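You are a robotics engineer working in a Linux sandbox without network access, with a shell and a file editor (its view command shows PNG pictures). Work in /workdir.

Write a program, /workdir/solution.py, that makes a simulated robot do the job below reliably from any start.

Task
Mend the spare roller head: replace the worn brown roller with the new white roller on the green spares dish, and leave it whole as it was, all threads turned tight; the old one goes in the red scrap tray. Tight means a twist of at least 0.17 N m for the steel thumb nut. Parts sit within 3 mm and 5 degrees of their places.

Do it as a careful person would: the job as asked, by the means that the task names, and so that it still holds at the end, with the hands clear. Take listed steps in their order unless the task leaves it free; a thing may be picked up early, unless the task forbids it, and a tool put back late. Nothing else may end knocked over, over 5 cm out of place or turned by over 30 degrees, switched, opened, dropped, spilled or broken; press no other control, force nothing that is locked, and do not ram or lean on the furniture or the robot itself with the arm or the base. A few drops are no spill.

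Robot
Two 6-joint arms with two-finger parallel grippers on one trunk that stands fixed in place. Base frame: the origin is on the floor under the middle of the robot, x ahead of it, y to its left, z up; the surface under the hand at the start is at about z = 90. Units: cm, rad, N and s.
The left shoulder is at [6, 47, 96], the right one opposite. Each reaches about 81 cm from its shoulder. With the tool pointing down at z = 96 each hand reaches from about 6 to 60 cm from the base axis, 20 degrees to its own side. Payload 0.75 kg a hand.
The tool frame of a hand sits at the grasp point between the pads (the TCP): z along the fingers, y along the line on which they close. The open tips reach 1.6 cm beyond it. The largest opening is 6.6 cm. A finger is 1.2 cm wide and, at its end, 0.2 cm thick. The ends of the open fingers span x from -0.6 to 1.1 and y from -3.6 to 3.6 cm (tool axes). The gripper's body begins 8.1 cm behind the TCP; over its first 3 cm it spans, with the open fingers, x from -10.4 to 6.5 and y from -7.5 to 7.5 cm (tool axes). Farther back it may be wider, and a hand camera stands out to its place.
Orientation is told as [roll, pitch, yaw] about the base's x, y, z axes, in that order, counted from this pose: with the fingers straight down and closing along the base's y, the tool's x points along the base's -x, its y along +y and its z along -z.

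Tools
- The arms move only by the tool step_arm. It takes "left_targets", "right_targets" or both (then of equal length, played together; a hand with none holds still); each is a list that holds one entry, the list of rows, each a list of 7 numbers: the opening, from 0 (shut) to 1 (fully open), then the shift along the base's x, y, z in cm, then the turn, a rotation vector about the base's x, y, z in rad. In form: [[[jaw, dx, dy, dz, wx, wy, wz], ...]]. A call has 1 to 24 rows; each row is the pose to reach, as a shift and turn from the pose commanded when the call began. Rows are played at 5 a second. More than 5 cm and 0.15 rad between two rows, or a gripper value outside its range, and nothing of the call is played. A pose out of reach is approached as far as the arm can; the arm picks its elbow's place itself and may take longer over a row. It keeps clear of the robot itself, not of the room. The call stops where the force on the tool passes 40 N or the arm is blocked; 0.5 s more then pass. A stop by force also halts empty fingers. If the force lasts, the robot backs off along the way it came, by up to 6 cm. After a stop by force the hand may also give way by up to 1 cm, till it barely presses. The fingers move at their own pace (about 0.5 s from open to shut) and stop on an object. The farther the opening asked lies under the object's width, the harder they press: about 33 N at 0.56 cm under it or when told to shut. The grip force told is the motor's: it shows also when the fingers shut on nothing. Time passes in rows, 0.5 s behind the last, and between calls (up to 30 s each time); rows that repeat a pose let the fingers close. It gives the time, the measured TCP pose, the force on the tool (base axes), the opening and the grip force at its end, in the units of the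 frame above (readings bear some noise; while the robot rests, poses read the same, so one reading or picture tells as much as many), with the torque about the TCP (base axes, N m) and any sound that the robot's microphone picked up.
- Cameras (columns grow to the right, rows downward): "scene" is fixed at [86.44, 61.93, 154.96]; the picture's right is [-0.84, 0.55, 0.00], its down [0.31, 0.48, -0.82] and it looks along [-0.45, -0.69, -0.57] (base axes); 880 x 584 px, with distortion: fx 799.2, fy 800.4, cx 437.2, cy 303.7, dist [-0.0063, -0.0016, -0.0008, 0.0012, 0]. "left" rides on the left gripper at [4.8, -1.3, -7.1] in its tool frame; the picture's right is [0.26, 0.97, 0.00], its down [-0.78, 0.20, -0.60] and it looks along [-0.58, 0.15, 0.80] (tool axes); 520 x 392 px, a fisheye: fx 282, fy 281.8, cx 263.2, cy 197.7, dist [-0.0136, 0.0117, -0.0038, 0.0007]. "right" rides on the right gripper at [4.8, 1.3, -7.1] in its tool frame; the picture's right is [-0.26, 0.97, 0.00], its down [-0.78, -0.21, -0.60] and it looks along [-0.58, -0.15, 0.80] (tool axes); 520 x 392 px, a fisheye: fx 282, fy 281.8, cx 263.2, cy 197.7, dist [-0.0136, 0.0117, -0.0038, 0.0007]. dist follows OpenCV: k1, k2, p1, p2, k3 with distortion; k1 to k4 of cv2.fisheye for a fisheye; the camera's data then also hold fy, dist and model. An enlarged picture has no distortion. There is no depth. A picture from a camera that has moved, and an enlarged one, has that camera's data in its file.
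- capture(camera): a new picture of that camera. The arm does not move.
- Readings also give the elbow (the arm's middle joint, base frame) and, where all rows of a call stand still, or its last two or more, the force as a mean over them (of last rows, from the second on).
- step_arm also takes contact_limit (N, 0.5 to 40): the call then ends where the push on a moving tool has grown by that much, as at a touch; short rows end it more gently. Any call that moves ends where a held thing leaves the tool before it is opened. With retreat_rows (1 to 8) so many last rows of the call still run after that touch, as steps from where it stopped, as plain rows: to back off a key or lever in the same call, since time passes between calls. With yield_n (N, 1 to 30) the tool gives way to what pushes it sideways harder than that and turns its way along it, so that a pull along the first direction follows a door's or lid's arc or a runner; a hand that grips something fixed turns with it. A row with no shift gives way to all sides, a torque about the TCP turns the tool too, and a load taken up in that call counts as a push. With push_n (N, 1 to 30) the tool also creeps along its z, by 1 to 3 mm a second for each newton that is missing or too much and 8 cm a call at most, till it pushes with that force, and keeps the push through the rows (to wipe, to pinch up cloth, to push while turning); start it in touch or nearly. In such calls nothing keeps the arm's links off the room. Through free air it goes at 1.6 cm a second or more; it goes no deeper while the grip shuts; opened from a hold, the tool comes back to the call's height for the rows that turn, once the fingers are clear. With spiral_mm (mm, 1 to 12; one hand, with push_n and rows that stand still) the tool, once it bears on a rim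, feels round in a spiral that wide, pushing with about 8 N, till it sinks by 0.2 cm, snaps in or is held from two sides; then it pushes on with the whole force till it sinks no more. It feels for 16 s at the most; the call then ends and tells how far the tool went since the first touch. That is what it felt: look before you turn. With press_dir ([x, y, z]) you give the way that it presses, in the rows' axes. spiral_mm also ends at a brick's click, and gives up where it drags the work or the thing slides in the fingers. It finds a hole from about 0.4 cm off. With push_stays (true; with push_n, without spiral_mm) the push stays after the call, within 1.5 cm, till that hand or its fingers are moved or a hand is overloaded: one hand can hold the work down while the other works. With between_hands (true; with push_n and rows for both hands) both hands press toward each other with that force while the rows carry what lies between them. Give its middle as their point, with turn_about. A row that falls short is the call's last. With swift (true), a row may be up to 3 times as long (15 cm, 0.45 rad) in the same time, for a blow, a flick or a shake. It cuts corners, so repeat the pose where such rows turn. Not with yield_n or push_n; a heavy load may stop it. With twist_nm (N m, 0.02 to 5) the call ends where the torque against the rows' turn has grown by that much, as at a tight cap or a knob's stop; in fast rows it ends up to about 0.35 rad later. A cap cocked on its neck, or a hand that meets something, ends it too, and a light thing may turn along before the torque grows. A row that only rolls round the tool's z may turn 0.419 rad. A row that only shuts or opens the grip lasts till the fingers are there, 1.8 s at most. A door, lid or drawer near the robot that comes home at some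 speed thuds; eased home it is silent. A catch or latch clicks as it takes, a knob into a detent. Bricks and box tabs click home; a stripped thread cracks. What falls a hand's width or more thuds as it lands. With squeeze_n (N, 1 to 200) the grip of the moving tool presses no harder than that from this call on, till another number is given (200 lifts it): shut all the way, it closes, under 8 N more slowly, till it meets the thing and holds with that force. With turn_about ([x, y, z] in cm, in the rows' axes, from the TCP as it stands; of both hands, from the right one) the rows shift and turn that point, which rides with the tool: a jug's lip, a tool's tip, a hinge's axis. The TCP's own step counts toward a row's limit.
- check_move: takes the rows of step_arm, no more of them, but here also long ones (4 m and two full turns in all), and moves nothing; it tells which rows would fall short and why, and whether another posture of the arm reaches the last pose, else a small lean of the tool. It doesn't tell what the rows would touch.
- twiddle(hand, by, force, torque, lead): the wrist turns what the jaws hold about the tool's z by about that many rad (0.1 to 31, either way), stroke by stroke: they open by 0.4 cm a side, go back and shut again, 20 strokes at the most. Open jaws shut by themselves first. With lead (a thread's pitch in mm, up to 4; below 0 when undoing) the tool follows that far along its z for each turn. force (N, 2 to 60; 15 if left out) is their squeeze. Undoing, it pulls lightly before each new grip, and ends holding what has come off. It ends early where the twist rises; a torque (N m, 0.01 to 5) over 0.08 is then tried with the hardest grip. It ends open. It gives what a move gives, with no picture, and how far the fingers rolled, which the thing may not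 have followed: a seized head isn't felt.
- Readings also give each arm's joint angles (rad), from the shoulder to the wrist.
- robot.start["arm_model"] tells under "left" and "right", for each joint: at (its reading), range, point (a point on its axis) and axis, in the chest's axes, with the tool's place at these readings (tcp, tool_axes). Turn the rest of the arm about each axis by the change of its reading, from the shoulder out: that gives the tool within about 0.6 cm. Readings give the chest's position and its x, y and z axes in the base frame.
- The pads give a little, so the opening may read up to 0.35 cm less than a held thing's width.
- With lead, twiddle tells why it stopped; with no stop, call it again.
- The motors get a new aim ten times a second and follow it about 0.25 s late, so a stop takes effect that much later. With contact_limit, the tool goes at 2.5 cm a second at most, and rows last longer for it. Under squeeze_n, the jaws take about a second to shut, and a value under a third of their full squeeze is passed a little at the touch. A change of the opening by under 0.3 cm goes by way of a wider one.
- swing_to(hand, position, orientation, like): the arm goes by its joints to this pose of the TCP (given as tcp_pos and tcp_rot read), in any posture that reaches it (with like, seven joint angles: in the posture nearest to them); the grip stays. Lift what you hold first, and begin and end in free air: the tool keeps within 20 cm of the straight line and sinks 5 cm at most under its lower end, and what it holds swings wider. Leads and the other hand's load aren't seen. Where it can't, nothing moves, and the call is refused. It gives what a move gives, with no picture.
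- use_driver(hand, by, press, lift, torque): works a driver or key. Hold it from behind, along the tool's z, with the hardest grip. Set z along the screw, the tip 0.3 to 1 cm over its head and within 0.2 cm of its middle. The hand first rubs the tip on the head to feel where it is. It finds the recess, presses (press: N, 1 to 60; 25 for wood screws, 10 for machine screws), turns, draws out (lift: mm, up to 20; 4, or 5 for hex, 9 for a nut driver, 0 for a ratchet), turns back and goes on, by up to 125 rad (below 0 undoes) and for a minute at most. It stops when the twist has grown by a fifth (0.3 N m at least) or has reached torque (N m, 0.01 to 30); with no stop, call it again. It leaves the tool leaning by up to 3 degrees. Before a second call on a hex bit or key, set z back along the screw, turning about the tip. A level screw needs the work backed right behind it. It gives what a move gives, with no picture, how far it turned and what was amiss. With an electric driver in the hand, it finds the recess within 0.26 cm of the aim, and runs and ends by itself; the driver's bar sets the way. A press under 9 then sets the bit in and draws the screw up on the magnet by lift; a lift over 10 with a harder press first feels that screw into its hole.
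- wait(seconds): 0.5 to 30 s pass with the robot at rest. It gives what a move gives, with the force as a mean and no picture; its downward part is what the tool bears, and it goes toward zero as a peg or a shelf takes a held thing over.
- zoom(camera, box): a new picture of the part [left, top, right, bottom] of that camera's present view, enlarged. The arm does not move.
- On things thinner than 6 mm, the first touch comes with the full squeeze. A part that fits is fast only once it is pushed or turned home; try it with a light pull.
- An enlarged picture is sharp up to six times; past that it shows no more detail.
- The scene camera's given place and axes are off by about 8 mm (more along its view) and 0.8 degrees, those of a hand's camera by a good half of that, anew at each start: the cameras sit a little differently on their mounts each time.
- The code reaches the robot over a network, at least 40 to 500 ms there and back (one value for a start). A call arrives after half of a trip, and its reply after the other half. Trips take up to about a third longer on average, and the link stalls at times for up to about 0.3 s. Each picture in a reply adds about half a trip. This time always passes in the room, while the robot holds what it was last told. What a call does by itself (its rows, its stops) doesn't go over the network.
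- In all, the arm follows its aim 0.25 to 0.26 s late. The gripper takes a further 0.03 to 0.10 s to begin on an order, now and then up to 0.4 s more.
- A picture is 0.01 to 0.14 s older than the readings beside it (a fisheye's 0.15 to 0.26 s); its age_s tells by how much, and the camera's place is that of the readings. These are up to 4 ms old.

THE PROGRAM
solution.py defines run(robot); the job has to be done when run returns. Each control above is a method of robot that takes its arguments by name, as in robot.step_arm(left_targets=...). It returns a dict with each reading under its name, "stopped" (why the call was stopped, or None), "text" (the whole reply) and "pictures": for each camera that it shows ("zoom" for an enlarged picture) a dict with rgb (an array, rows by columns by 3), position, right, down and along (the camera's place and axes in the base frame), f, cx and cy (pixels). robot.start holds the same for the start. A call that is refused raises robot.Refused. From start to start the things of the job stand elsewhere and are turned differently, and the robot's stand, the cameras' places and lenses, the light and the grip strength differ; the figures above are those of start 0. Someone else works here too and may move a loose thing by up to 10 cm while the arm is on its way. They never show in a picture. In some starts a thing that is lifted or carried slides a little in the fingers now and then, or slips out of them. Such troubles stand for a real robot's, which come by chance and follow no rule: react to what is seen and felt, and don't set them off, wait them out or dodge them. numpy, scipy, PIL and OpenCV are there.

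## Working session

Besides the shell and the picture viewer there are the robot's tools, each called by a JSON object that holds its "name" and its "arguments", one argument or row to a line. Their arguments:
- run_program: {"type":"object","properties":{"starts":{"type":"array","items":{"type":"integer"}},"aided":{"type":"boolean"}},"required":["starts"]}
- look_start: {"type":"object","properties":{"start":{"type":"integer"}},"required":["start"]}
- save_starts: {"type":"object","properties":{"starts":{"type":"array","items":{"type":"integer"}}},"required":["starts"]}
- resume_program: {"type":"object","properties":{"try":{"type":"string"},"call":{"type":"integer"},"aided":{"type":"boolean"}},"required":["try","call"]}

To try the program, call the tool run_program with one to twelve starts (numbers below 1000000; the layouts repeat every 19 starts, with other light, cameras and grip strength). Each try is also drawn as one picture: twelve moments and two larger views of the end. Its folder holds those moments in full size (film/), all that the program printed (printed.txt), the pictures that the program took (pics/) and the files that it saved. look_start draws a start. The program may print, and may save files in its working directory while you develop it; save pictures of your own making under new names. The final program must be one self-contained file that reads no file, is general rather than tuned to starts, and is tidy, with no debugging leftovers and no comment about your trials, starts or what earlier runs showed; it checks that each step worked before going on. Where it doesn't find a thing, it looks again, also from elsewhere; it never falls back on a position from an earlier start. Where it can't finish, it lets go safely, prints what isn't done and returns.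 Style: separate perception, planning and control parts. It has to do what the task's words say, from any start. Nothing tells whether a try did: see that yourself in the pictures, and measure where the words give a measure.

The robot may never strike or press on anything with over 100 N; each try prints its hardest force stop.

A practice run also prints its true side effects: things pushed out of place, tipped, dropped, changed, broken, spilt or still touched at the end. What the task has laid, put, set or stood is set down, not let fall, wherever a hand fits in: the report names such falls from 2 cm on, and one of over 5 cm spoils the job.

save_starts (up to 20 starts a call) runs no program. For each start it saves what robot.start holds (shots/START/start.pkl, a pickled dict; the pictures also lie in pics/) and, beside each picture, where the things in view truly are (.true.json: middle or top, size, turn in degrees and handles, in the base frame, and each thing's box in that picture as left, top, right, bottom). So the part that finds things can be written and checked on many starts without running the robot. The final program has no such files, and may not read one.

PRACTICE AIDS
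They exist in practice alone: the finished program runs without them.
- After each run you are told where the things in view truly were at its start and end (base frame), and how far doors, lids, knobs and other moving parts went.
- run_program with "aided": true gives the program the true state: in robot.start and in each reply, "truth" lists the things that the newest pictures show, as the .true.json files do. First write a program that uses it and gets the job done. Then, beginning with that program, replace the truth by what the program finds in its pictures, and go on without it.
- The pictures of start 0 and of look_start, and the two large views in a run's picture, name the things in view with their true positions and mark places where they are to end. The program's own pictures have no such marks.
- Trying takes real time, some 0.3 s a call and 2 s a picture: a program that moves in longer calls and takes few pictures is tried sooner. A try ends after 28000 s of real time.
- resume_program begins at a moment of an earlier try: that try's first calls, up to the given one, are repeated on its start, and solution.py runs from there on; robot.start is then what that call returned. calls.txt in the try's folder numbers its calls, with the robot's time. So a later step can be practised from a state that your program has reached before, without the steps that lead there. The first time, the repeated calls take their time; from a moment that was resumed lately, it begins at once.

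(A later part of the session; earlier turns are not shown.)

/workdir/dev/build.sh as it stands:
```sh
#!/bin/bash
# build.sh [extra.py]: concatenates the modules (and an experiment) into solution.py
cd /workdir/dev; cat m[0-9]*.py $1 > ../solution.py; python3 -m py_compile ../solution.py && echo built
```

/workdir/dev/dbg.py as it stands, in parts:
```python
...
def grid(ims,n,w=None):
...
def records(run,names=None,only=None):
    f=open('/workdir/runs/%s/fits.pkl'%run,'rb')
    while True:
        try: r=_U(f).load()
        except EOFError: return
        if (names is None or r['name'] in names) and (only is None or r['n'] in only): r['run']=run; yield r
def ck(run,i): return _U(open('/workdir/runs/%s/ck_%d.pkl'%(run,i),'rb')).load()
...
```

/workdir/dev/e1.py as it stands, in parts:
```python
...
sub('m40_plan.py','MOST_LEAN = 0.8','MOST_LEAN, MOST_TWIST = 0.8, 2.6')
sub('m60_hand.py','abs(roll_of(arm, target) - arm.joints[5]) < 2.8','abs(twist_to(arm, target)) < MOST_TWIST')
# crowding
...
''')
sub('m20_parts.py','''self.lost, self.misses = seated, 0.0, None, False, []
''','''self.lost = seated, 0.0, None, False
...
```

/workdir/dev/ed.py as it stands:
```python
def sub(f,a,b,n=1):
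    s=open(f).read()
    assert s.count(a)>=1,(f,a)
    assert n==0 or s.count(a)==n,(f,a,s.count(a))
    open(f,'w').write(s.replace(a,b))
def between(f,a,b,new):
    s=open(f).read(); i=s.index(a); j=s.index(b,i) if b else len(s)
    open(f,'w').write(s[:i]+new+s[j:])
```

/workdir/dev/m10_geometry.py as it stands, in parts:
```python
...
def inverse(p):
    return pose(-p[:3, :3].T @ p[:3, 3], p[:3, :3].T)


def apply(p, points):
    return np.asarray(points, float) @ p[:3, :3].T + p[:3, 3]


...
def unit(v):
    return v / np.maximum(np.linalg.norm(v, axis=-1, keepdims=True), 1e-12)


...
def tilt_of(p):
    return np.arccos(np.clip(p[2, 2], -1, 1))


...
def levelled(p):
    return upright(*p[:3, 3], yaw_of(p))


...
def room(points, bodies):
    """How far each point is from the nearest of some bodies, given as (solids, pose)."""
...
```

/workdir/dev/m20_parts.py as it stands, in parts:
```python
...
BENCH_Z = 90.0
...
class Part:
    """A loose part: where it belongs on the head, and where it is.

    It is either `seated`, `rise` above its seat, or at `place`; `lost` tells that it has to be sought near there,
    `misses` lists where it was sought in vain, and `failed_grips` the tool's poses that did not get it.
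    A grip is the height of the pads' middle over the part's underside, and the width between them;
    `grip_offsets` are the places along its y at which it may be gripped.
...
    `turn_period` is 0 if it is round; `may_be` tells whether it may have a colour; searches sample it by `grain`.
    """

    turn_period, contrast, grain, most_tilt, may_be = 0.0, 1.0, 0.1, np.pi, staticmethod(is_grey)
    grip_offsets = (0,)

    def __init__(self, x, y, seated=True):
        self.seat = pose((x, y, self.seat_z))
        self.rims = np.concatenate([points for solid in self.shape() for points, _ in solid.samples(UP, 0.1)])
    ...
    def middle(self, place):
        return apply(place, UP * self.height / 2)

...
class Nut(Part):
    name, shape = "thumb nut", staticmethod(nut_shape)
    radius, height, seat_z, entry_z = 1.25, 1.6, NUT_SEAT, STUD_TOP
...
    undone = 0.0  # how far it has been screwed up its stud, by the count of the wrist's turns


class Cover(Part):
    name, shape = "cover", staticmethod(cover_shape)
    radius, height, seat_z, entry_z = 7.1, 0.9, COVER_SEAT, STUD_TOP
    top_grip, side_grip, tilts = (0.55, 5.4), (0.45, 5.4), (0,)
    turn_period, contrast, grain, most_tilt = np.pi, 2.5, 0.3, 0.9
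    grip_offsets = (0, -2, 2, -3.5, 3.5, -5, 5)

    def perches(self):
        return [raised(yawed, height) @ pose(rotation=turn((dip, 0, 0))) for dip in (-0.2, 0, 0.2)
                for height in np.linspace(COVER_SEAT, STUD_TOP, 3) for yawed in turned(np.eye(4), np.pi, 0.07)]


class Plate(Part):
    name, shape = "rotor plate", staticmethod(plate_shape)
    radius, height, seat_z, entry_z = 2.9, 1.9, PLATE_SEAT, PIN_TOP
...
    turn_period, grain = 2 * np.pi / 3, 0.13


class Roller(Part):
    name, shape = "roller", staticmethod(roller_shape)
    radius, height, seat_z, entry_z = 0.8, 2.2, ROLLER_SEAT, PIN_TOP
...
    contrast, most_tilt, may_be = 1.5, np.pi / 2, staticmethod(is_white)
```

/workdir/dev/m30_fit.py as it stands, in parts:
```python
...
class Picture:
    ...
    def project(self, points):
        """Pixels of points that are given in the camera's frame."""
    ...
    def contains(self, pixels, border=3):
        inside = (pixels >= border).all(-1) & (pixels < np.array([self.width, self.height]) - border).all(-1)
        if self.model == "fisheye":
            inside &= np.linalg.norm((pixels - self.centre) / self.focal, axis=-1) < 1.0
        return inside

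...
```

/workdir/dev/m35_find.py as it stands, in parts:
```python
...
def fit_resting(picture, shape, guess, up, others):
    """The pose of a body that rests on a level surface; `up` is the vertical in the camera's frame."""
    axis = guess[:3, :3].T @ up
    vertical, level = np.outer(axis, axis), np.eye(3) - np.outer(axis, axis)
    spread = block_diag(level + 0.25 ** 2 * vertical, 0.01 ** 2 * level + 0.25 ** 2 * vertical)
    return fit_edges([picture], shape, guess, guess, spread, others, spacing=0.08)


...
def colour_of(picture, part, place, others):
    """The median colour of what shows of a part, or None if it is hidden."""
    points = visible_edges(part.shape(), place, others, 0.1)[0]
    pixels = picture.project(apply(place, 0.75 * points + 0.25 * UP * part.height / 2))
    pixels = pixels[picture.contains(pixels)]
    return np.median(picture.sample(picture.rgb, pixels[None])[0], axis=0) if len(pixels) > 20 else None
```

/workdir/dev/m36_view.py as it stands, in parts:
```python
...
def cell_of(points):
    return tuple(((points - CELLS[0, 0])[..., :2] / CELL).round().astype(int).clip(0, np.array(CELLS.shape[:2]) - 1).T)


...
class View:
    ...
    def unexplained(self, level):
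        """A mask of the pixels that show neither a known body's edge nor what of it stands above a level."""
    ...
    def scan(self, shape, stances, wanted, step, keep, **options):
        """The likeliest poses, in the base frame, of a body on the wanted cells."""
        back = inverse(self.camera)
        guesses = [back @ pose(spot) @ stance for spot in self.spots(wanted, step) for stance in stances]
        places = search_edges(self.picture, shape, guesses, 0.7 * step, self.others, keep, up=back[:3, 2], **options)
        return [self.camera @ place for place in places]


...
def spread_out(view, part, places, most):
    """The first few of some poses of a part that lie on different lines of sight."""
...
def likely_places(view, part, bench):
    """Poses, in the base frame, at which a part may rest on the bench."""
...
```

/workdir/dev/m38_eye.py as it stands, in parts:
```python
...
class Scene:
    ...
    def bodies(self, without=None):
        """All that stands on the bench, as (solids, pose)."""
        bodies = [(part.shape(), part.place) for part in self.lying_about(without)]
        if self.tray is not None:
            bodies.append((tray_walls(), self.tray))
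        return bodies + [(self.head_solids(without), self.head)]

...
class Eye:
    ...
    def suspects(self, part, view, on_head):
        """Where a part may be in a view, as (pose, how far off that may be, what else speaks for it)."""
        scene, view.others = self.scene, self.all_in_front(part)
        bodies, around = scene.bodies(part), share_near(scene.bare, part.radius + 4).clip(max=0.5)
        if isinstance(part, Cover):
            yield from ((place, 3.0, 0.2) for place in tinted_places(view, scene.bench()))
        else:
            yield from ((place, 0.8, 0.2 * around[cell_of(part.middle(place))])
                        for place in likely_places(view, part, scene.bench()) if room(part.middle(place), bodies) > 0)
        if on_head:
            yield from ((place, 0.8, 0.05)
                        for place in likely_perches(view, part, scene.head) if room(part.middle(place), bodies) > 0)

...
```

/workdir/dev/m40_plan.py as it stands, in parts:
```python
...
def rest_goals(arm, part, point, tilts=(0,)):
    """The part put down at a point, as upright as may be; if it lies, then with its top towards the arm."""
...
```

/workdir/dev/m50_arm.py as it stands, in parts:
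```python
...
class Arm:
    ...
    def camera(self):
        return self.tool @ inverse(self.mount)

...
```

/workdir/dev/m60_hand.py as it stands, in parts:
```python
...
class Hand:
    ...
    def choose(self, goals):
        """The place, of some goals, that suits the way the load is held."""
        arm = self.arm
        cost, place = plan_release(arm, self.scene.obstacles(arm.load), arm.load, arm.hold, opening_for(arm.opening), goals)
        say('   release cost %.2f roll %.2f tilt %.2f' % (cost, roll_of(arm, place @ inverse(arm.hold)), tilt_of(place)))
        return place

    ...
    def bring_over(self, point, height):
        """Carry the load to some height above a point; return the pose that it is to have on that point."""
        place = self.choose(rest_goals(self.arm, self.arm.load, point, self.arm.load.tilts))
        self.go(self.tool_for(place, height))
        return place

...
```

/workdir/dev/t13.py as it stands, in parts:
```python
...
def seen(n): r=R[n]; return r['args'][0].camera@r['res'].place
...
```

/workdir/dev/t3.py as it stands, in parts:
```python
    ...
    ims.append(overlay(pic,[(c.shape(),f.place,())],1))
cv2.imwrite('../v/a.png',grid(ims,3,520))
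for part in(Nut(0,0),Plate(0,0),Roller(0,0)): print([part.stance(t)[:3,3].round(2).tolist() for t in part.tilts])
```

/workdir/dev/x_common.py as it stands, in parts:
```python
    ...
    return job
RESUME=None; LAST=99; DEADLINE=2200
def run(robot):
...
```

View /workdir/v/a.png

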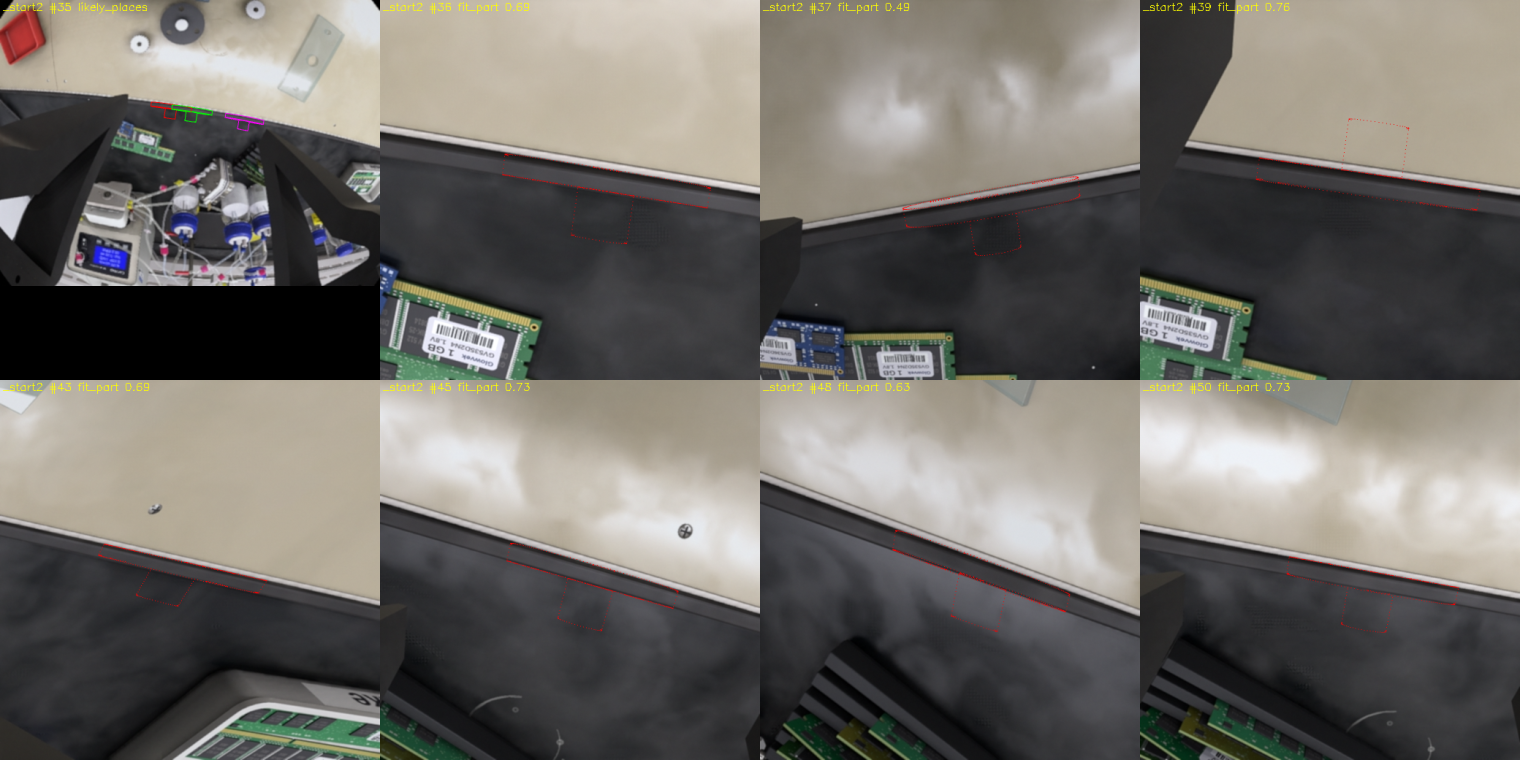

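```bash
cd /workdir/runs; grep -v "^      s\|^      fit" 032_start18/log.txt | sed -n '/DROPPED rotor plate .52/,$p' | grep -v "low route\|head sup" | cut -c1-200 | head -34; echo; grep -ho "nut([0-9.,-]*)/[-0-9]*/[0-9]*" 0[23]*/log.txt | awk -F/ '{print int(($3+5)/10)*10}' | sort -n | uniq -c | tr '\n' ';'; echo; grep -ho "plate([0-9.,-]*)/[-0-9]*/[0-9]*" 0[23]*/log.txt | awk -F/ '{print int(($3+5)/10)*10}' | sort -n | uniq -c | tr '\n' ';'
```

```text
   DROPPED rotor plate [52.692 39.912 94.331] 0.0
   truth#197 roller(35.5,20.4,91.1)/62/0 roller(44.1,18.2,94.7)/-90/0 roller(44.1,21.8,94.7)/-90/0 plate(49.8,35.9,91.9)/-54/0 cover(55.1,36.9,90.4)/-12/0 nut(43.5,34.6,90.8)/-34/0 nut(51.5,23.5,90.8)
SETBACK the left arm was dropped by harness | call 197 t 595 real 1412
   part rotor plate sup 0.71 609 tilt 1.03 [62.683 37.146 93.49 ] [-0.449  0.845  0.527  0.001  0.014  0.005] [44. 44. 47.] #48
   part rotor plate sup 0.72 515 tilt 1.14 [62.177 37.735 95.196] [-0.554  0.597  1.796  0.03   0.106  0.008] [36.  35.5 37. ] #49
   grasp rotor plate left roll 0.11 lean 0.14 crowd 0.00 strain 0.16
   part rotor plate sup 0.69 569 tilt 1.09 [62.429 36.628 95.073] [ 0.271 -1.108 -0.162 -0.007 -0.046 -0.003] [47. 48. 50.] #50
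   grasp rotor plate left roll 0.13 lean 0.19 crowd 0.00 strain 0.20
   part rotor plate sup 0.70 568 tilt 1.08 [62.491 36.546 94.813] [ 0.069 -0.083 -0.272 -0.001 -0.014  0.   ] [40. 41. 43.] #51
   gripped rotor plate 0.01 26.4
   truth#211 roller(35.5,20.4,91.1)/62/0 roller(44.1,18.2,94.7)/-90/0 roller(44.1,21.8,94.7)/-90/0 plate(49.8,35.9,91.9)/-54/0 cover(55.1,36.9,90.4)/-12/0 nut(43.5,34.6,90.8)/-34/0 nut(51.5,23.5,90.8)
SETBACK the fingers missed the rotor plate | call 211 t 655 real 1545
   part rotor plate sup 0.73 609 tilt 1.10 [62.842 34.584 92.767] [-0.585  0.284  0.047  0.003  0.046  0.001] [50. 51. 54.] #53
   part rotor plate sup 0.71 524 tilt 2.05 [62.551 35.533 91.755] [ 1.397  0.846 -0.144  1.327  1.517 -2.401] [77. 76. 79.] #54
   grasp rotor plate left roll 0.14 lean 0.77 crowd 0.00 strain 0.79
   part rotor plate sup 0.19 450 tilt 1.00 [62.962 36.76  93.106] [-1.23   1.27   0.401  1.354  1.514 -2.267] [39.5 41.  44. ] #55
   truth#219 roller(35.5,20.4,91.1)/62/0 roller(44.1,18.2,94.7)/-90/0 roller(44.1,21.8,94.7)/-90/0 plate(49.8,35.9,91.9)/-54/0 cover(55.1,36.9,90.4)/-12/0 nut(43.5,34.6,90.8)/-34/0 nut(51.5,23.5,90.8)
SETBACK the rotor plate is not where it was | call 219 t 694 real 1626
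   part rotor plate sup 0.69 553 tilt 1.12 [63.998 55.202 93.594] [-0.473 -0.637  0.575 -0.001 -0.026 -0.004] [68. 68. 71.] #57
   part rotor plate sup 0.66 577 tilt 1.14 [63.505 55.05  94.6  ] [-0.498 -0.15   1.017  0.001  0.014 -0.002] [45.5 46.  49. ] #58
   grasp rotor plate left roll -0.20 lean 0.14 crowd 0.00 strain 0.17
   part rotor plate sup 0.71 565 tilt 1.13 [63.494 55.913 94.692] [-0.007  0.865  0.084 -0.    -0.01  -0.001] [42. 43. 45.] #59
   grasp rotor plate left roll -0.22 lean 0.15 crowd 0.00 strain 0.18
   part rotor plate sup 0.71 566 tilt 1.11 [63.415 56.432 94.678] [-0.071  0.518 -0.031 -0.001 -0.02   0.001] [45. 45. 47.] #60
   gripped rotor plate 0.0 24.3
   truth#238 roller(35.5,20.4,91.1)/62/0 roller(44.1,18.2,94.7)/-90/0 roller(44.1,21.8,94.7)/-90/0 plate(49.8,35.9,91.9)/-54/0 cover(55.1,36.9,90.4)/-12/0 nut(43.5,34.6,90.8)/-34/0 nut(51.5,23.5,90.8)
SETBACK the fingers missed the rotor plate | call 238 t 757 real 1735
   part rotor plate sup 0.71 544 tilt 1.12 [64.006 58.996 93.27 ] [-0.168  0.022  0.328 -0.001 -0.026 -0.004] [75. 75. 78.] #62
   part rotor plate sup 0.70 591 tilt 1.13 [64.576 59.07  92.536] [ 0.565  0.077 -0.725  0.     0.011 -0.004] [42. 43. 45.] #63
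   grasp rotor plate left roll -0.15 lean 0.28 crowd 0.00 strain 0.31
   part rotor plate sup 0.67 561 tilt 1.09 [64.355 58.744 92.979] [-0.205 -0.332  0.41   0.01  -0.04   0.013] [42. 43. 45.] #64
   gripped rotor plate 0.01 26.2
   truth#254 roller(35.5,20.4,91.1)/62/0 roller(44.1,18.2,94.7)/-90/0 roller(44.1,21.8,94.7)/-90/0 plate(49.8,35.9,91.9)/-54/0 cover(55.1,36.9,90.4)/-12/0 nut(43.5,34.6,90.8)/-34/0 nut(51.5,23.5,90.8)
SETBACK the fingers missed the rotor plate | call 254 t 803 real 1820

   1125 0;      1 10;      1 20;      1 40;     38 90;     24 180;
    595 0;
```

```bash
cd /workdir/runs; grep -v "^      s\|^      fit" 032_start9/log.txt | sed -n '/DROPPED cover/,$p' | grep -v "low route\|head sup" | cut -c1-200 | head -16; echo; grep -v "^      s\|^      fit" 032_start3/log.txt | sed -n '/DROPPED thumb/,$p' | grep -v "low route\|head sup" | awk '!/^   part/ || $5>0.55' | cut -c1-200 | head -44
```

```text
   DROPPED cover [ 49.18   31.152 101.   ] 0.0
   truth#130 roller(42.6,24.7,91.1)/-114/0 roller(49.1,13.2,94.7)/-90/0 roller(49.0,16.8,94.7)/-90/0 plate(48.0,15.0,96.8)/-90/0 cover(49.7,29.1,91.9)/-27/16 nut(49.8,30.2,90.8)/-18/0 nut(54.8,32.3,90
SETBACK the left arm was dropped by harness | call 130 t 329 real 807
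   part cover sup 0.73 1044 tilt 0.25 [49.953 29.62  92.003] [ 0.341  0.034  1.567  0.051 -0.379  3.029] [146. 150. 147.] #20
   part cover sup 0.73 1044 tilt 0.25 [49.9   29.681 91.976] [-1.871  1.06   1.54   0.068 -0.369  2.952] [147. 151. 147.] #21
   part cover sup 0.68 903 tilt 0.29 [49.893 29.607 92.126] [-1.538  0.349  1.695 -0.028  0.453 -3.074] [152. 157. 152.] #23
   part cover sup 0.63 1044 tilt 0.28 [49.938 29.611 91.965] [ 0.052 -0.001 -0.163 -0.012 -0.014 -0.004] [127. 130. 126.] #24
   part cover sup 0.53 747 tilt 0.01 [50.078 29.536 91.795] [ 2.914 -0.619  1.345 -0.013  0.003 -2.994] [146. 150. 147.] #26
   part cover sup 0.78 873 tilt 0.26 [49.985 29.56  91.8  ] [-2.777  1.685  1.366  0.1    0.339 -2.572] [164. 170. 165.] #28
   part cover sup 0.25 1025 tilt 0.01 [51.386 28.468 90.283] [-2.091  1.191 -0.167  0.007 -0.011  2.785] [122. 126. 120.] #30
   part cover sup 0.23 836 tilt 0.00 [52.695 28.729 90.337] [-1.742  0.444 -0.113  0.005  0.003 -2.015] [153. 157. 149.] #32
mount right 0.9202700128475778 [-0.411 -0.259  0.817 -0.003  0.002  0.003]
   truth#170 roller(42.6,24.7,91.1)/-114/0 roller(49.1,13.2,94.7)/-90/0 roller(49.0,16.8,94.7)/-90/0 plate(48.0,15.0,96.8)/-90/0 cover(49.7,29.1,91.9)/-27/16 nut(49.8,30.2,90.8)/-18/0 nut(54.8,32.3,90
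SETBACK the cover is nowhere to be seen | call 170 t 430 real 1050
   part cover sup 0.72 1044 tilt 0.25 [49.965 29.476 92.041] [ 0.381 -0.011  1.605  0.048 -0.375  3.042] [150. 155. 150.] #40
   part cover sup 0.64 1044 tilt 0.26 [49.948 29.658 91.967] [-0.013  0.187 -0.073  0.012 -0.009 -0.   ] [129. 132. 128.] #41

   DROPPED thumb nut [ 44.274   6.795 100.215] 0.01
   truth#127 roller(41.4,-0.9,91.1)/18/0 roller(44.0,8.2,94.7)/-90/0 roller(44.0,11.8,94.7)/-90/0 plate(43.0,10.0,96.8)/-90/0 cover(43.0,10.0,97.0)/-90/0 nut(43.4,24.2,90.8)/-62/0 nut(52.2,-7.2,91.7)/
SETBACK the left arm was dropped by harness | call 127 t 334 real 798
   seat thumb nut sup 0.07 123 [ 0.01   0.061  0.175 -0.001 -0.    -0.   ] [181. 185. 170.] #19
   seat thumb nut sup 0.10 195 [-0.036 -0.076 -0.138  0.    -0.     0.   ] [254. 254. 254.] #28
   part thumb nut sup 0.59 257 tilt 1.32 [31.748  6.69  92.989] [-1.786 -0.433  1.15  -0.077 -3.106  0.23 ] [190.  179.  158.5] #45
   part thumb nut sup 0.62 265 tilt 1.48 [40.257 -5.1   90.893] [-0.271 -1.852 -0.424 -2.481  0.01   1.835] [201. 193. 171.] #54
mount right 0.9347964489375653 [ 0.893  0.154 -0.283  0.     0.007  0.006]
   grasp thumb nut right roll 0.65 lean 0.12 crowd 0.00 strain 0.22
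   grasp thumb nut right roll 0.64 lean 0.12 crowd 0.29 strain 0.21
   truth#189 roller(41.4,-0.9,91.1)/18/0 roller(44.0,8.2,94.7)/-90/0 roller(44.0,11.8,94.7)/-90/0 plate(43.0,10.0,96.8)/-90/0 cover(43.0,10.0,97.0)/-90/0 nut(43.4,24.2,90.8)/-62/0 nut(52.2,-7.2,91.7)/
SETBACK the thumb nut is not where it was | call 189 t 607 real 1482
   part thumb nut sup 0.60 242 tilt 1.89 [37.904  6.265 91.211] [-0.297 -0.045  0.007  0.365 -0.034  0.102] [123. 114.  92.] #63
   part thumb nut sup 0.58 256 tilt 1.33 [31.794  6.33  92.504] [-1.723 -0.352  0.678 -0.104 -3.106  0.184] [186. 175. 155.] #66
   part thumb nut sup 0.63 261 tilt 1.98 [37.501  8.638 91.86 ] [-0.626 -0.128  0.77   0.121 -0.124  0.104] [123.  112.   89.5] #68
   grasp thumb nut left roll 0.87 lean 0.77 crowd 0.00 strain 0.90
   grasp thumb nut left roll 0.87 lean 0.77 crowd 0.52 strain 0.90
   gripped thumb nut 0.0 26.3
   truth#212 roller(41.4,-0.9,91.1)/18/0 roller(44.0,8.2,94.7)/-90/0 roller(44.0,11.8,94.7)/-90/0 plate(43.0,10.0,96.8)/-90/0 cover(43.0,10.0,97.0)/-90/0 nut(43.4,24.2,90.8)/-62/0 nut(52.2,-7.2,91.7)/
SETBACK the fingers missed the thumb nut | call 212 t 686 real 1667
   seat thumb nut sup 0.09 81 [-0.042 -0.001 -0.211  0.    -0.     0.   ] [155.5 159.5 148.5] #73
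   part thumb nut sup 0.57 209 tilt 1.71 [31.618  4.988 91.517] [ 0.014 -0.026  0.449  3.114  0.002 -0.225] [85. 84. 76.] #76
   part thumb nut sup 0.57 225 tilt 1.14 [41.701 13.31  96.507] [-0.081  0.978  0.104 -0.067  0.    -0.033] [241. 243. 242.] #78
   part thumb nut sup 0.82 96 tilt 1.76 [ 44.691   3.054 101.231] [-0.11  -0.211  0.123 -0.278 -0.364  0.091] [102.  33.  30.] #81
   seat thumb nut sup 0.09 187 [ 0.01  -0.101  0.072 -0.001 -0.    -0.   ] [252. 253. 253.] #83
   part thumb nut sup 0.58 211 tilt 0.67 [53.819  8.921 99.037] [-0.781 -0.63  -1.603 -0.228  3.107  0.21 ] [43.  43.  44.5] #87
   part thumb nut sup 0.57 271 tilt 2.45 [52.232  9.771 98.939] [ 2.95  -0.226  0.111 -2.399  0.353  1.988] [209. 196. 163.] #89
   part thumb nut sup 0.56 267 tilt 1.59 [33.114 36.065 90.942] [-0.03   0.143 -0.105  3.121 -0.012  0.033] [200.  187.5 156. ] #97
   part thumb nut sup 0.56 91 tilt 0.20 [43.454 24.146 90.444] [-0.473  1.209 -0.408  0.192 -0.325 -2.902] [189. 186. 184.] #102
   part thumb nut sup 0.58 257 tilt 1.32 [31.721  6.731 92.919] [-1.794 -0.441  1.096 -0.143 -3.102  0.318] [165. 154. 138.] #104
   part thumb nut sup 0.62 271 tilt 1.49 [40.576 -5.053 90.752] [ 0.005 -1.778 -0.489 -2.457 -0.068  1.814] [171.  165.  144.5] #112
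   part thumb nut sup 0.64 132 tilt 2.18 [47.044 -6.038 91.17 ] [-0.468 -0.491 -0.106  0.77  -0.774  0.426] [139. 126. 102.] #113
   grasp thumb nut left roll -2.33 lean 0.73 crowd 0.00 strain 1.08
   grasp thumb nut left roll -2.31 lean 0.79 crowd 0.00 strain 1.14
   truth#339 roller(41.4,-0.9,91.1)/18/0 roller(44.0,8.2,94.7)/-90/0 roller(44.0,11.8,94.7)/-90/0 plate(43.0,10.0,96.8)/-90/0 cover(43.0,10.0,97.0)/-90/0 nut(43.4,24.2,90.8)/-62/0 nut(52.2,-7.2,91.7)/
SETBACK the thumb nut is not where it was | call 339 t 1122 real 2536
   part thumb nut sup 0.56 268 tilt 1.74 [32.267 42.    92.657] [-0.366 -1.451  1.294  3.052 -0.017  0.69 ] [203.5 190.5 160.5] #147
   part thumb nut sup 0.57 273 tilt 1.75 [32.271 44.474 92.68 ] [-0.387 -0.866  1.275  3.021 -0.034  0.693] [228.  213.  180.5] #148
   grasp thumb nut left roll 0.05 lean 0.79 crowd 0.00 strain 0.80
   truth#350 roller(41.4,-0.9,91.1)/18/0 roller(44.0,8.2,94.7)/-90/0 roller(44.0,11.8,94.7)/-90/0 plate(43.0,10.0,96.8)/-90/0 cover(43.0,10.0,97.0)/-90/0 nut(43.4,24.2,90.8)/-62/0 nut(52.2,-7.2,91.7)/
SETBACK the thumb nut is not where it was | call 350 t 1160 real 2604
   part thumb nut sup 0.57 266 tilt 1.59 [33.192 32.257 90.765] [ 0.039  0.705 -0.136  3.118 -0.035  0.036] [190.  177.  147.5] #171
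   part thumb nut sup 0.60 271 tilt 1.49 [40.631 -5.007 90.512] [ 0.015 -1.762 -0.715 -2.456 -0.055  1.814] [177.5 171.  150. ] #179
   part thumb nut sup 0.57 269 tilt 1.58 [ 43.571 -43.146  90.769] [-0.577  0.049 -0.416 -0.025 -1.87  -0.015] [122. 121. 113.] #185
```

```bash
cd /workdir/dev; cat > /tmp/s.py <<'EOF'
exec(open('dbg.py').read())
ims=[]
for run,p in (('032_start3',(52.2,-7.2,91.7)),('032_start13',(67.6,21,91.3))):
    c=[]
    for r in records(run,['likely_places']):
        v=r['args'][0]
        if r['args'][1].name!='thumb nut': continue
        q=apply(inverse(v.camera),np.array(p)); px=v.picture.project(q)
        if v.picture.contains(px,25): c.append((np.linalg.norm(q),r['n'],px,v.picture.rgb))
    print(run,[(round(d),n) for d,n,_,_ in c][:30])
    for d,n,px,rgb in sorted(c,key=lambda t:t[0])[:12:3]:
        x,y=px.astype(int); im=np.pad(rgb,((50,50),(50,50),(0,0)))[y:y+100,x:x+100,::-1]
        im=cv2.resize(im,None,fx=3.5,fy=3.5,interpolation=cv2.INTER_CUBIC); cv2.putText(im,'#%d %d'%(n,d),(3,14),0,0.5,(0,255,255),1); ims.append(im)
cv2.imwrite('../v/a.png',grid(ims,4))
EOF
python /tmp/s.py; grep -n "def distance" -A6 m10_geometry.py; sed -n 1,200p m30_fit.py | grep -n "def \|class " ; cat m35_find.py
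```

```text
032_start3 [(33, 20), (28, 29), (36, 35), (38, 37), (31, 41), (40, 42), (34, 44), (24, 53), (35, 60), (33, 65), (33, 74), (28, 84), (38, 91), (39, 95), (30, 100), (39, 101), (34, 103), (24, 111), (42, 122), (46, 146), (40, 168), (38, 169), (31, 173), (34, 174), (24, 178), (42, 180), (40, 208), (38, 209), (31, 213), (34, 214)]
032_start13 [(45, 83), (46, 94), (49, 103), (50, 107), (55, 114), (58, 120), (46, 124), (51, 126), (41, 130), (51, 131), (46, 135), (56, 137), (54, 166), (58, 172), (46, 176), (51, 179), (41, 183), (51, 184), (46, 188), (56, 191), (54, 210), (58, 216), (51, 220), (46, 224), (41, 227), (51, 228), (46, 232), (56, 235)]
159:    def distance(self, points):
160-        return np.maximum(np.linalg.norm(points[..., :2] - self.centre, axis=-1) - self.radius, points[..., 2] - self.top)
161-
162-
163-class Hull:
164-    """The convex hull of some corners; `lines` are the edges that show."""
165-
--
182:    def distance(self, points):
183-        return (points @ self.planes[:, :3].T + self.planes[:, 3]).max(-1)
184-
185-
186-def prism(outline, foot, top, edges="top foot sides", opaque=True):
187-    low, high = [(*p, foot) for p in outline], [(*p, top) for p in outline]
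188-    lines = []
8:class Picture:
11:    def __init__(self, data, contrast=1.0):
21:    def project(self, points):
39:    def rays(self, pixels):
50:    def contains(self, pixels, border=3):
56:    def sample(self, image, pixels):
60:    def edge_lines(self, place, points, tangents):
66:    def edge_profiles(self, pixels, normals, reach):
82:class Fit:
85:    def __init__(self, place, support, count, covariance):
90:def fit_edges(pictures, solids, place, prior, spread, others=(), reach=0.02, spacing=0.2):
132:def edge_maps(picture, blur):
145:def search_edges(picture, solids, guesses, doubt, others=(), keep=6, spacing=0.35, blur=1.5, up=None, mask=1.0):


def best_fit(fits):
    return max(fits, key=lambda fit: fit.support, default=Fit(np.eye(4), 0.0, 0, np.eye(6)))


def fit_fingers(picture, guess):
    """The tool's pose in its camera's frame, from the outline of the open fingers."""
    shape = finger_shape(FULL_OPENING)
    guesses = [raised(guess, depth) for depth in np.arange(-2.4, 2.5, 0.4)]
    spread = (0.7, 0.7, 1.0, 0.007, 0.007, 0.007)
    return best_fit(fit_edges([picture], shape, place, guess, spread, reach=0.03, spacing=0.08)
                    for place in search_edges(picture, shape, guesses, 1.2, keep=5, spacing=0.15))


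def fit_head(picture, solids, guess, pivot, others):
    """The head's pose near a guess; an error of the arm's reading turns the view about `pivot`."""
    spread = (2, 2, 2, 0.1, 0.1, 0.1)
    fit = fit_edges([picture], solids, guess, guess, spread, others)
    if fit.support < 0.45:
        turns = np.stack(np.meshgrid(*[(-0.06, 0, 0.06)] * 3), -1).reshape(-1, 3)
        guesses = [guess @ pose(pivot, turn(vector)) @ pose(-pivot) for vector in turns]
        fit = best_fit([fit] + [fit_edges([picture], solids, place, guess, spread, others, reach=0.04)
                                for place in search_edges(picture, solids, guesses, 1.8, others, keep=4)])
    return fit if fit.support > 0.35 and fit.merit > 55 else None


def fit_resting(picture, shape, guess, up, others):
    """The pose of a body that rests on a level surface; `up` is the vertical in the camera's frame."""
    axis = guess[:3, :3].T @ up
    vertical, level = np.outer(axis, axis), np.eye(3) - np.outer(axis, axis)
    spread = block_diag(level + 0.25 ** 2 * vertical, 0.01 ** 2 * level + 0.25 ** 2 * vertical)
    return fit_edges([picture], shape, guess, guess, spread, others, spacing=0.08)


def fit_leaning(picture, shape, guess, others):
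    """The pose of a body that may lean in any way, at any height."""
    return fit_edges([picture], shape, guess, guess, (1, 1, 1, 0.15, 0.15, 0.15), others, spacing=0.08)


def fit_on_seat(picture, part, seat, others):
    """The pose of a part somewhere on its pins or stud."""
    guesses = [seat @ pose(UP * rise) for rise in np.arange(0, part.entry_z - part.seat_z + 0.1, 0.25)]
    spread = (0.05, 0.05, 0.15, 0.004, 0.004, 0.004)
    return best_fit(fit_edges([picture], part.shape(), guess, guess, spread, others, reach=0.012, spacing=0.08)
                    for guess in guesses)


def fit_load(picture, part, hold, mount, others):
    """The pose of a part between the fingers, where it may have slid or swivelled from the pose `hold`."""
    shape, guess = part.shape(), mount @ hold
    spread = (0.3, 0.3, 0.2, 0.03, 0.03, 0.05)
    fit = fit_edges([picture], shape, guess, guess, spread, others, reach=0.04, spacing=0.08)
    if fit.support < 0.55:
        guesses = [mount @ pose(PAD + UP * slide, turn((0, swivel, 0))) @ pose(-PAD) @ hold
                   for swivel in np.arange(-0.36, 0.4, 0.09) for slide in (-0.3, 0, 0.3, 0.6)]
        other = best_fit(fit_edges([picture], shape, place, place, spread, others, spacing=0.08)
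                         for place in search_edges(picture, shape, guesses, 0.7, others, keep=5, spacing=0.1))
        fit = other if other.support > fit.support + 0.08 else fit
    return fit


def colour_of(picture, part, place, others):
    """The median colour of what shows of a part, or None if it is hidden."""
    points = visible_edges(part.shape(), place, others, 0.1)[0]
    pixels = picture.project(apply(place, 0.75 * points + 0.25 * UP * part.height / 2))
    pixels = pixels[picture.contains(pixels)]
    return np.median(picture.sample(picture.rgb, pixels[None])[0], axis=0) if len(pixels) > 20 else None
```

View /workdir/v/a.png

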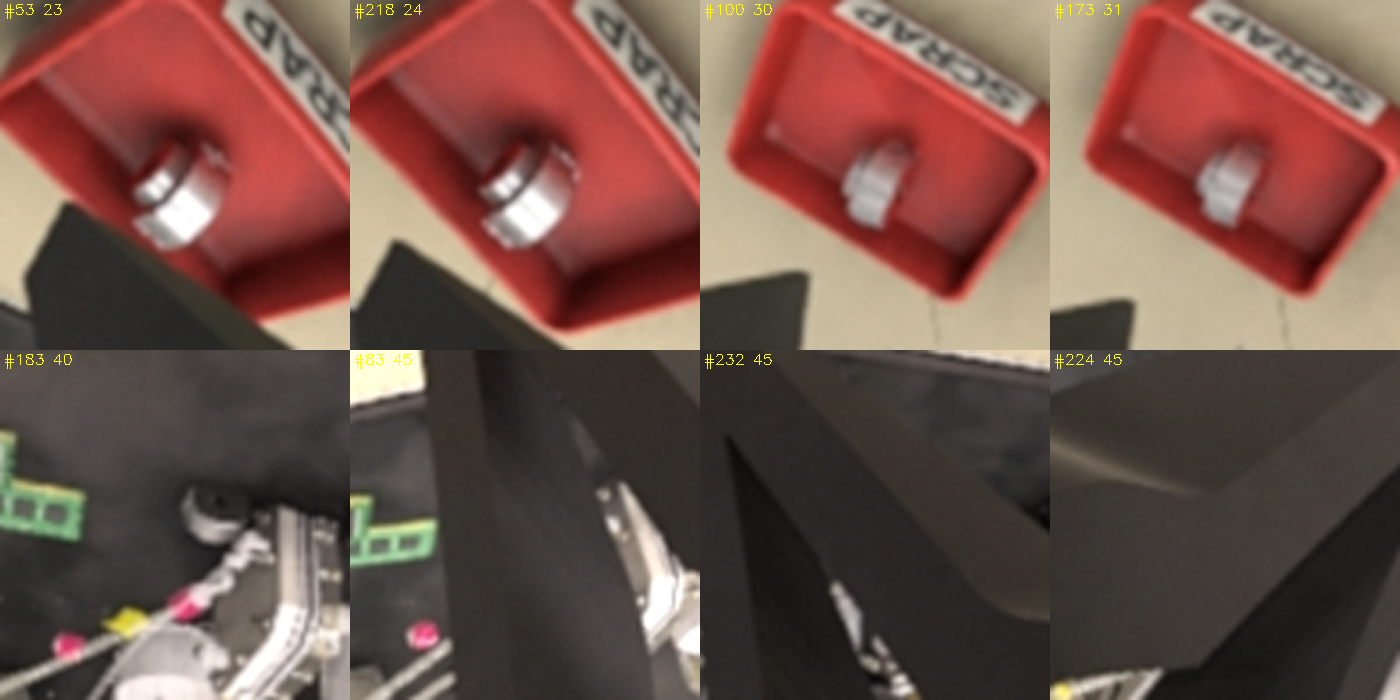

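```bash
cd /workdir/dev; cat > /tmp/e.py <<'EOF'
from ed import *
sub('m20_parts.py','''    top_grip, side_grip, tilts = (0.9, 2.45), (1.06, 2.45), (0, 0.15, 0.3, 1.57, 1.85, np.pi)
''','''    top_grip, side_grip = (0.9, 2.45), (1.06, 2.45)
    tilts, loose_tilts = (0, np.pi / 2, np.pi), (0.15, 0.3, 1.85)
''')
sub('m20_parts.py','''    top_grip, side_grip, tilts = (1.2, 1.6), (1.1, 1.6), (0, 0.15, 0.3, 1.57)
''','''    top_grip, side_grip = (1.2, 1.6), (1.1, 1.6)
    tilts, loose_tilts = (0, np.pi / 2), (0.15, 0.3)
''')
sub('m20_parts.py','''    top_grip, side_grip, tilts = (1.2, 1.6), (0.3, 5.8), (0, 0.5, 1.0, 1.2, 2.57, np.pi)
''','''    top_grip, side_grip = (1.2, 1.6), (0.3, 5.8)
    tilts, loose_tilts = (0, 2.57, np.pi), (0.5, 1.0, 1.2)
''')
sub('m20_parts.py','''    top_grip, side_grip, tilts = (0.55, 5.4), (0.45, 5.4), (0,)
''','''    top_grip, side_grip = (0.55, 5.4), (0.45, 5.4)
    tilts, loose_tilts = (0,), ()
''')
sub('m20_parts.py','''    `tilts` are the angles from upright at which it can be let go; past `most_tilt` it is not met or looks the same.
''','''    `tilts` are the angles from upright at which it rests, and from `loose_tilts` it tips into one of those;
    past `most_tilt` it is not met or looks the same.
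''')
sub('m60_hand.py','''        place = self.choose(rest_goals(self.arm, self.arm.load, point, self.arm.load.tilts))
''','''        part = self.arm.load
        place = self.choose(rest_goals(self.arm, part, point, part.tilts + part.loose_tilts))
''')
EOF
PYTHONPATH=. python /tmp/e.py; cat > /tmp/s.py <<'EOF'
exec(open('dbg.py').read())
p=np.array((52.2,-7.2,91.7)); job=ck('032_start3',2); bench=job.scene.bench(); print(bench[cell_of(p)],job.scene.tray[:3,3])
for r in records('032_start3',['likely_places'],only=[29,41,53,100]):
    view,part,bench=r['args']; back=inverse(view.camera); shape=part.shape(); mask=view.unexplained(BENCH_Z+part.height)
    stances=[s for t in part.tilts for s in part.stances(t)]
    found=view.scan(shape,stances,bench,5.0,200,spacing=0.15,blur=0.9,mask=mask)
    rough=spread_out(view,part,[q for q in found if bench[cell_of(part.middle(q))]],15)
    print(r['n'],bench[cell_of(p)],[k for k,q in enumerate(found) if np.linalg.norm(part.middle(q)-p)<2][:5],[k for k,q in enumerate(rough) if np.linalg.norm(part.middle(q)-p)<2])
    for q in rough:
        if np.linalg.norm(part.middle(q)-p)<2:
            f=fit_resting(view.picture,shape,back@q,back[:3,2],view.others); print('   ',part.middle(view.camera@f.place),tilt_of(q),f.support,f.count,f.merit,colour_of(view.picture,part,f.place,view.others))
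    print('   res',[part.middle(q).round(1) for q in likely_places(view,part,bench)])
EOF
python /tmp/s.py
```

```text
True [50.655 -7.485 90.   ]
29 True [49, 55, 59, 66, 73] []
   res []
41 True [50, 59, 62, 69, 75] [10]
    [52.504 -7.62  90.863] 3.141592595877844 0.3132121523642911 270 17.067281138358602 [148. 102.  99.]
   res [array([53.7, -2.5, 91.3])]
53 True [28, 34, 39, 42, 51] [10, 14]
    [52.547 -7.076 90.758] 6.495265578539184e-08 0.3890708999694234 215 29.900243493426032 [113.  53.  50.]
    [51.199 -5.445 91.303] 1.5707963267948966 0.23327831278264494 223 -3.728936249470179 [190.  76.  72.]
   res [array([40.5, -4.8, 91.3])]
100 True [27, 28, 33, 45, 47] [8]
    [52.555 -7.726 90.843] 3.1415926088863095 0.3269507505703645 270 20.776702653998413 [150.   99.   95.5]
   res [array([53.6, -2.4, 91.3])]
```

```bash
cd /workdir/dev; cat > /tmp/s.py <<'EOF'
exec(open('dbg.py').read())
job=ck('032_start9',3); sc=job.scene
print([n.place[:3,3] for n in sc.nuts])
for p in ((49.953,29.62,92.003),(49.938,29.611,91.965)):
    p=np.array(p); print(room(p,sc.bodies(sc.cover)),sc.bench()[cell_of(p)])
EOF
python /tmp/s.py; grep -v "^      s" ../runs/032_start9/log.txt | sed -n '/DROPPED cover/,$p' | cut -c1-160 | sed -n 4,26p
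```

```text
[array([49.575, 29.945, 90.21 ]), array([54.965, 32.757, 89.903])]
0.19251332664699694 True
0.15451332664700024 True
      fit same 0.53 989
      fit resting 0.52 989 tilt 0.00
      fit leaning 0.73 1044 tilt 0.25 z 90.13
   part cover sup 0.73 1044 tilt 0.25 [49.953 29.62  92.003] [ 0.341  0.034  1.567  0.051 -0.379  3.029] [146. 150. 147.] #20
      fit same 0.54 972
      fit resting 0.53 972 tilt 0.01
      fit leaning 0.73 1044 tilt 0.25 z 90.09
   part cover sup 0.73 1044 tilt 0.25 [49.9   29.681 91.976] [-1.871  1.06   1.54   0.068 -0.369  2.952] [147. 151. 147.] #21
      fit same 0.48 905
      fit resting 0.32 865 tilt 0.01
      fit leaning 0.68 903 tilt 0.29 z 90.04
   part cover sup 0.68 903 tilt 0.29 [49.893 29.607 92.126] [-1.538  0.349  1.695 -0.028  0.453 -3.074] [152. 157. 152.] #23
      fit same 0.63 1044
      fit resting 0.38 972 tilt 0.00
      fit leaning 0.63 1044 tilt 0.27 z 90.03
   part cover sup 0.63 1044 tilt 0.28 [49.938 29.611 91.965] [ 0.052 -0.001 -0.163 -0.012 -0.014 -0.004] [127. 130. 126.] #24
      fit same 0.19 644
      fit resting 0.53 747 tilt 0.01
      fit leaning 0.59 754 tilt 0.11 z 90.86
   part cover sup 0.53 747 tilt 0.01 [50.078 29.536 91.795] [ 2.914 -0.619  1.345 -0.013  0.003 -2.994] [146. 150. 147.] #26
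      fit same 0.14 825
      fit resting 0.27 844 tilt 0.01
      fit leaning 0.78 873 tilt 0.26 z 89.97
```

```bash
cd /workdir/dev; cat > /tmp/e.py <<'EOF'
from ed import *
between('m38_eye.py','''        middle = part.middle(seen)
        possible''','''    def sight_part''','''        middle = part.middle(seen)
        edge_on = part.radius > part.height and abs(unit(middle - arm.camera[:3, 3]) @ seen[:3, 2]) < 0.25
        apart = room(middle, scene.bodies(part)) > min(part.height / 2 - 0.6, 0.2)
        possible = (fit.count > 50 * part.radius + 20 and apart and not edge_on and scene.bench()[cell_of(middle)]
                    and part.may_be(colour_of(picture, part, fit.place, others)))
        return fit.support * possible, levelled(seen) if tilt_of(seen) < 0.08 else seen

''')
EOF
PYTHONPATH=. python /tmp/e.py; cat > /tmp/s.py <<'EOF'
exec(open('dbg.py').read())
for run,ns in (('032_start2',[35,42,47]),('032_start18',[47,52,56])):
  for r in records(run,['likely_places'],only=ns):
    view,part,bench=r['args']; print(run,r['n'],part.name,[(part.middle(q).round(1),round(tilt_of(q),1)) for q in likely_places(view,part,bench)])
EOF
python /tmp/s.py; cd ../runs; for s in 16 27; do grep -h "SETBACK\|DROPPED\|GAVE\|STOP\|SOUND\|release cost.*tilt [^0]\|release cost.*tilt 0.[1-9]" 032_start$s/log.txt | cut -c1-130; done
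```

```text
032_start2 35 rotor plate [(array([41.3, 18.8, 91.2]), np.float64(2.6))]
032_start2 42 rotor plate [(array([ 55.3, -13.4,  91.5]), np.float64(2.6))]
032_start2 47 rotor plate []
032_start18 47 rotor plate [(array([50.3, 35.3, 90.7]), np.float64(2.6))]
032_start18 52 rotor plate []
032_start18 56 rotor plate []
   DROPPED rotor plate [33.038 20.898 93.61 ] 0.0
SETBACK the left arm was dropped by harness | call 172 t 356 real 917
   release cost 1.70 roll 2.28 tilt 0.30
   DROPPED worn roller [ 39.746  -4.452 100.135] 0.0
SETBACK the right arm was dropped by harness | call 201 t 426 real 1114
   release cost 5.60 roll 2.28 tilt 1.57
   DROPPED new roller [ 39.15  -16.319  91.648] 1.39
   DROPPED thumb nut [46.514 14.778 91.568] 0.0
SETBACK the left arm was dropped by harness | call 315 t 629 real 1667
   STOP 376 stopped in row 19 (left hand): the torque grew by the amount asked; the commanded pose is now the measured one
   STOP 461 stopped in row 3 (left hand): the torque grew by the amount asked; the commanded pose is now the measured one
   DROPPED thumb nut [ 43.583  15.723 100.509] 0.01
SETBACK the left arm was dropped by harness | call 78 t 177 real 525
   SOUND 93 ['heard: thud']
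   DROPPED thumb nut [44.421 24.151 94.509] 0.0
SETBACK the left arm was dropped by harness | call 94 t 195 real 572
SETBACK the new roller is not where it was | call 246 t 477 real 1213
   STOP 404 stopped in row 17 (left hand): the torque grew by the amount asked; the commanded pose is now the measured one
   STOP 475 stopped in row 8 (left hand): the torque grew by the amount asked; the commanded pose is now the measured one
```

```bash
cd /workdir/dev; sed -i 's/DEADLINE=2200/DEADLINE=1700/' x_common.py; ./build.sh "x_common.py"
```

```text
built
```

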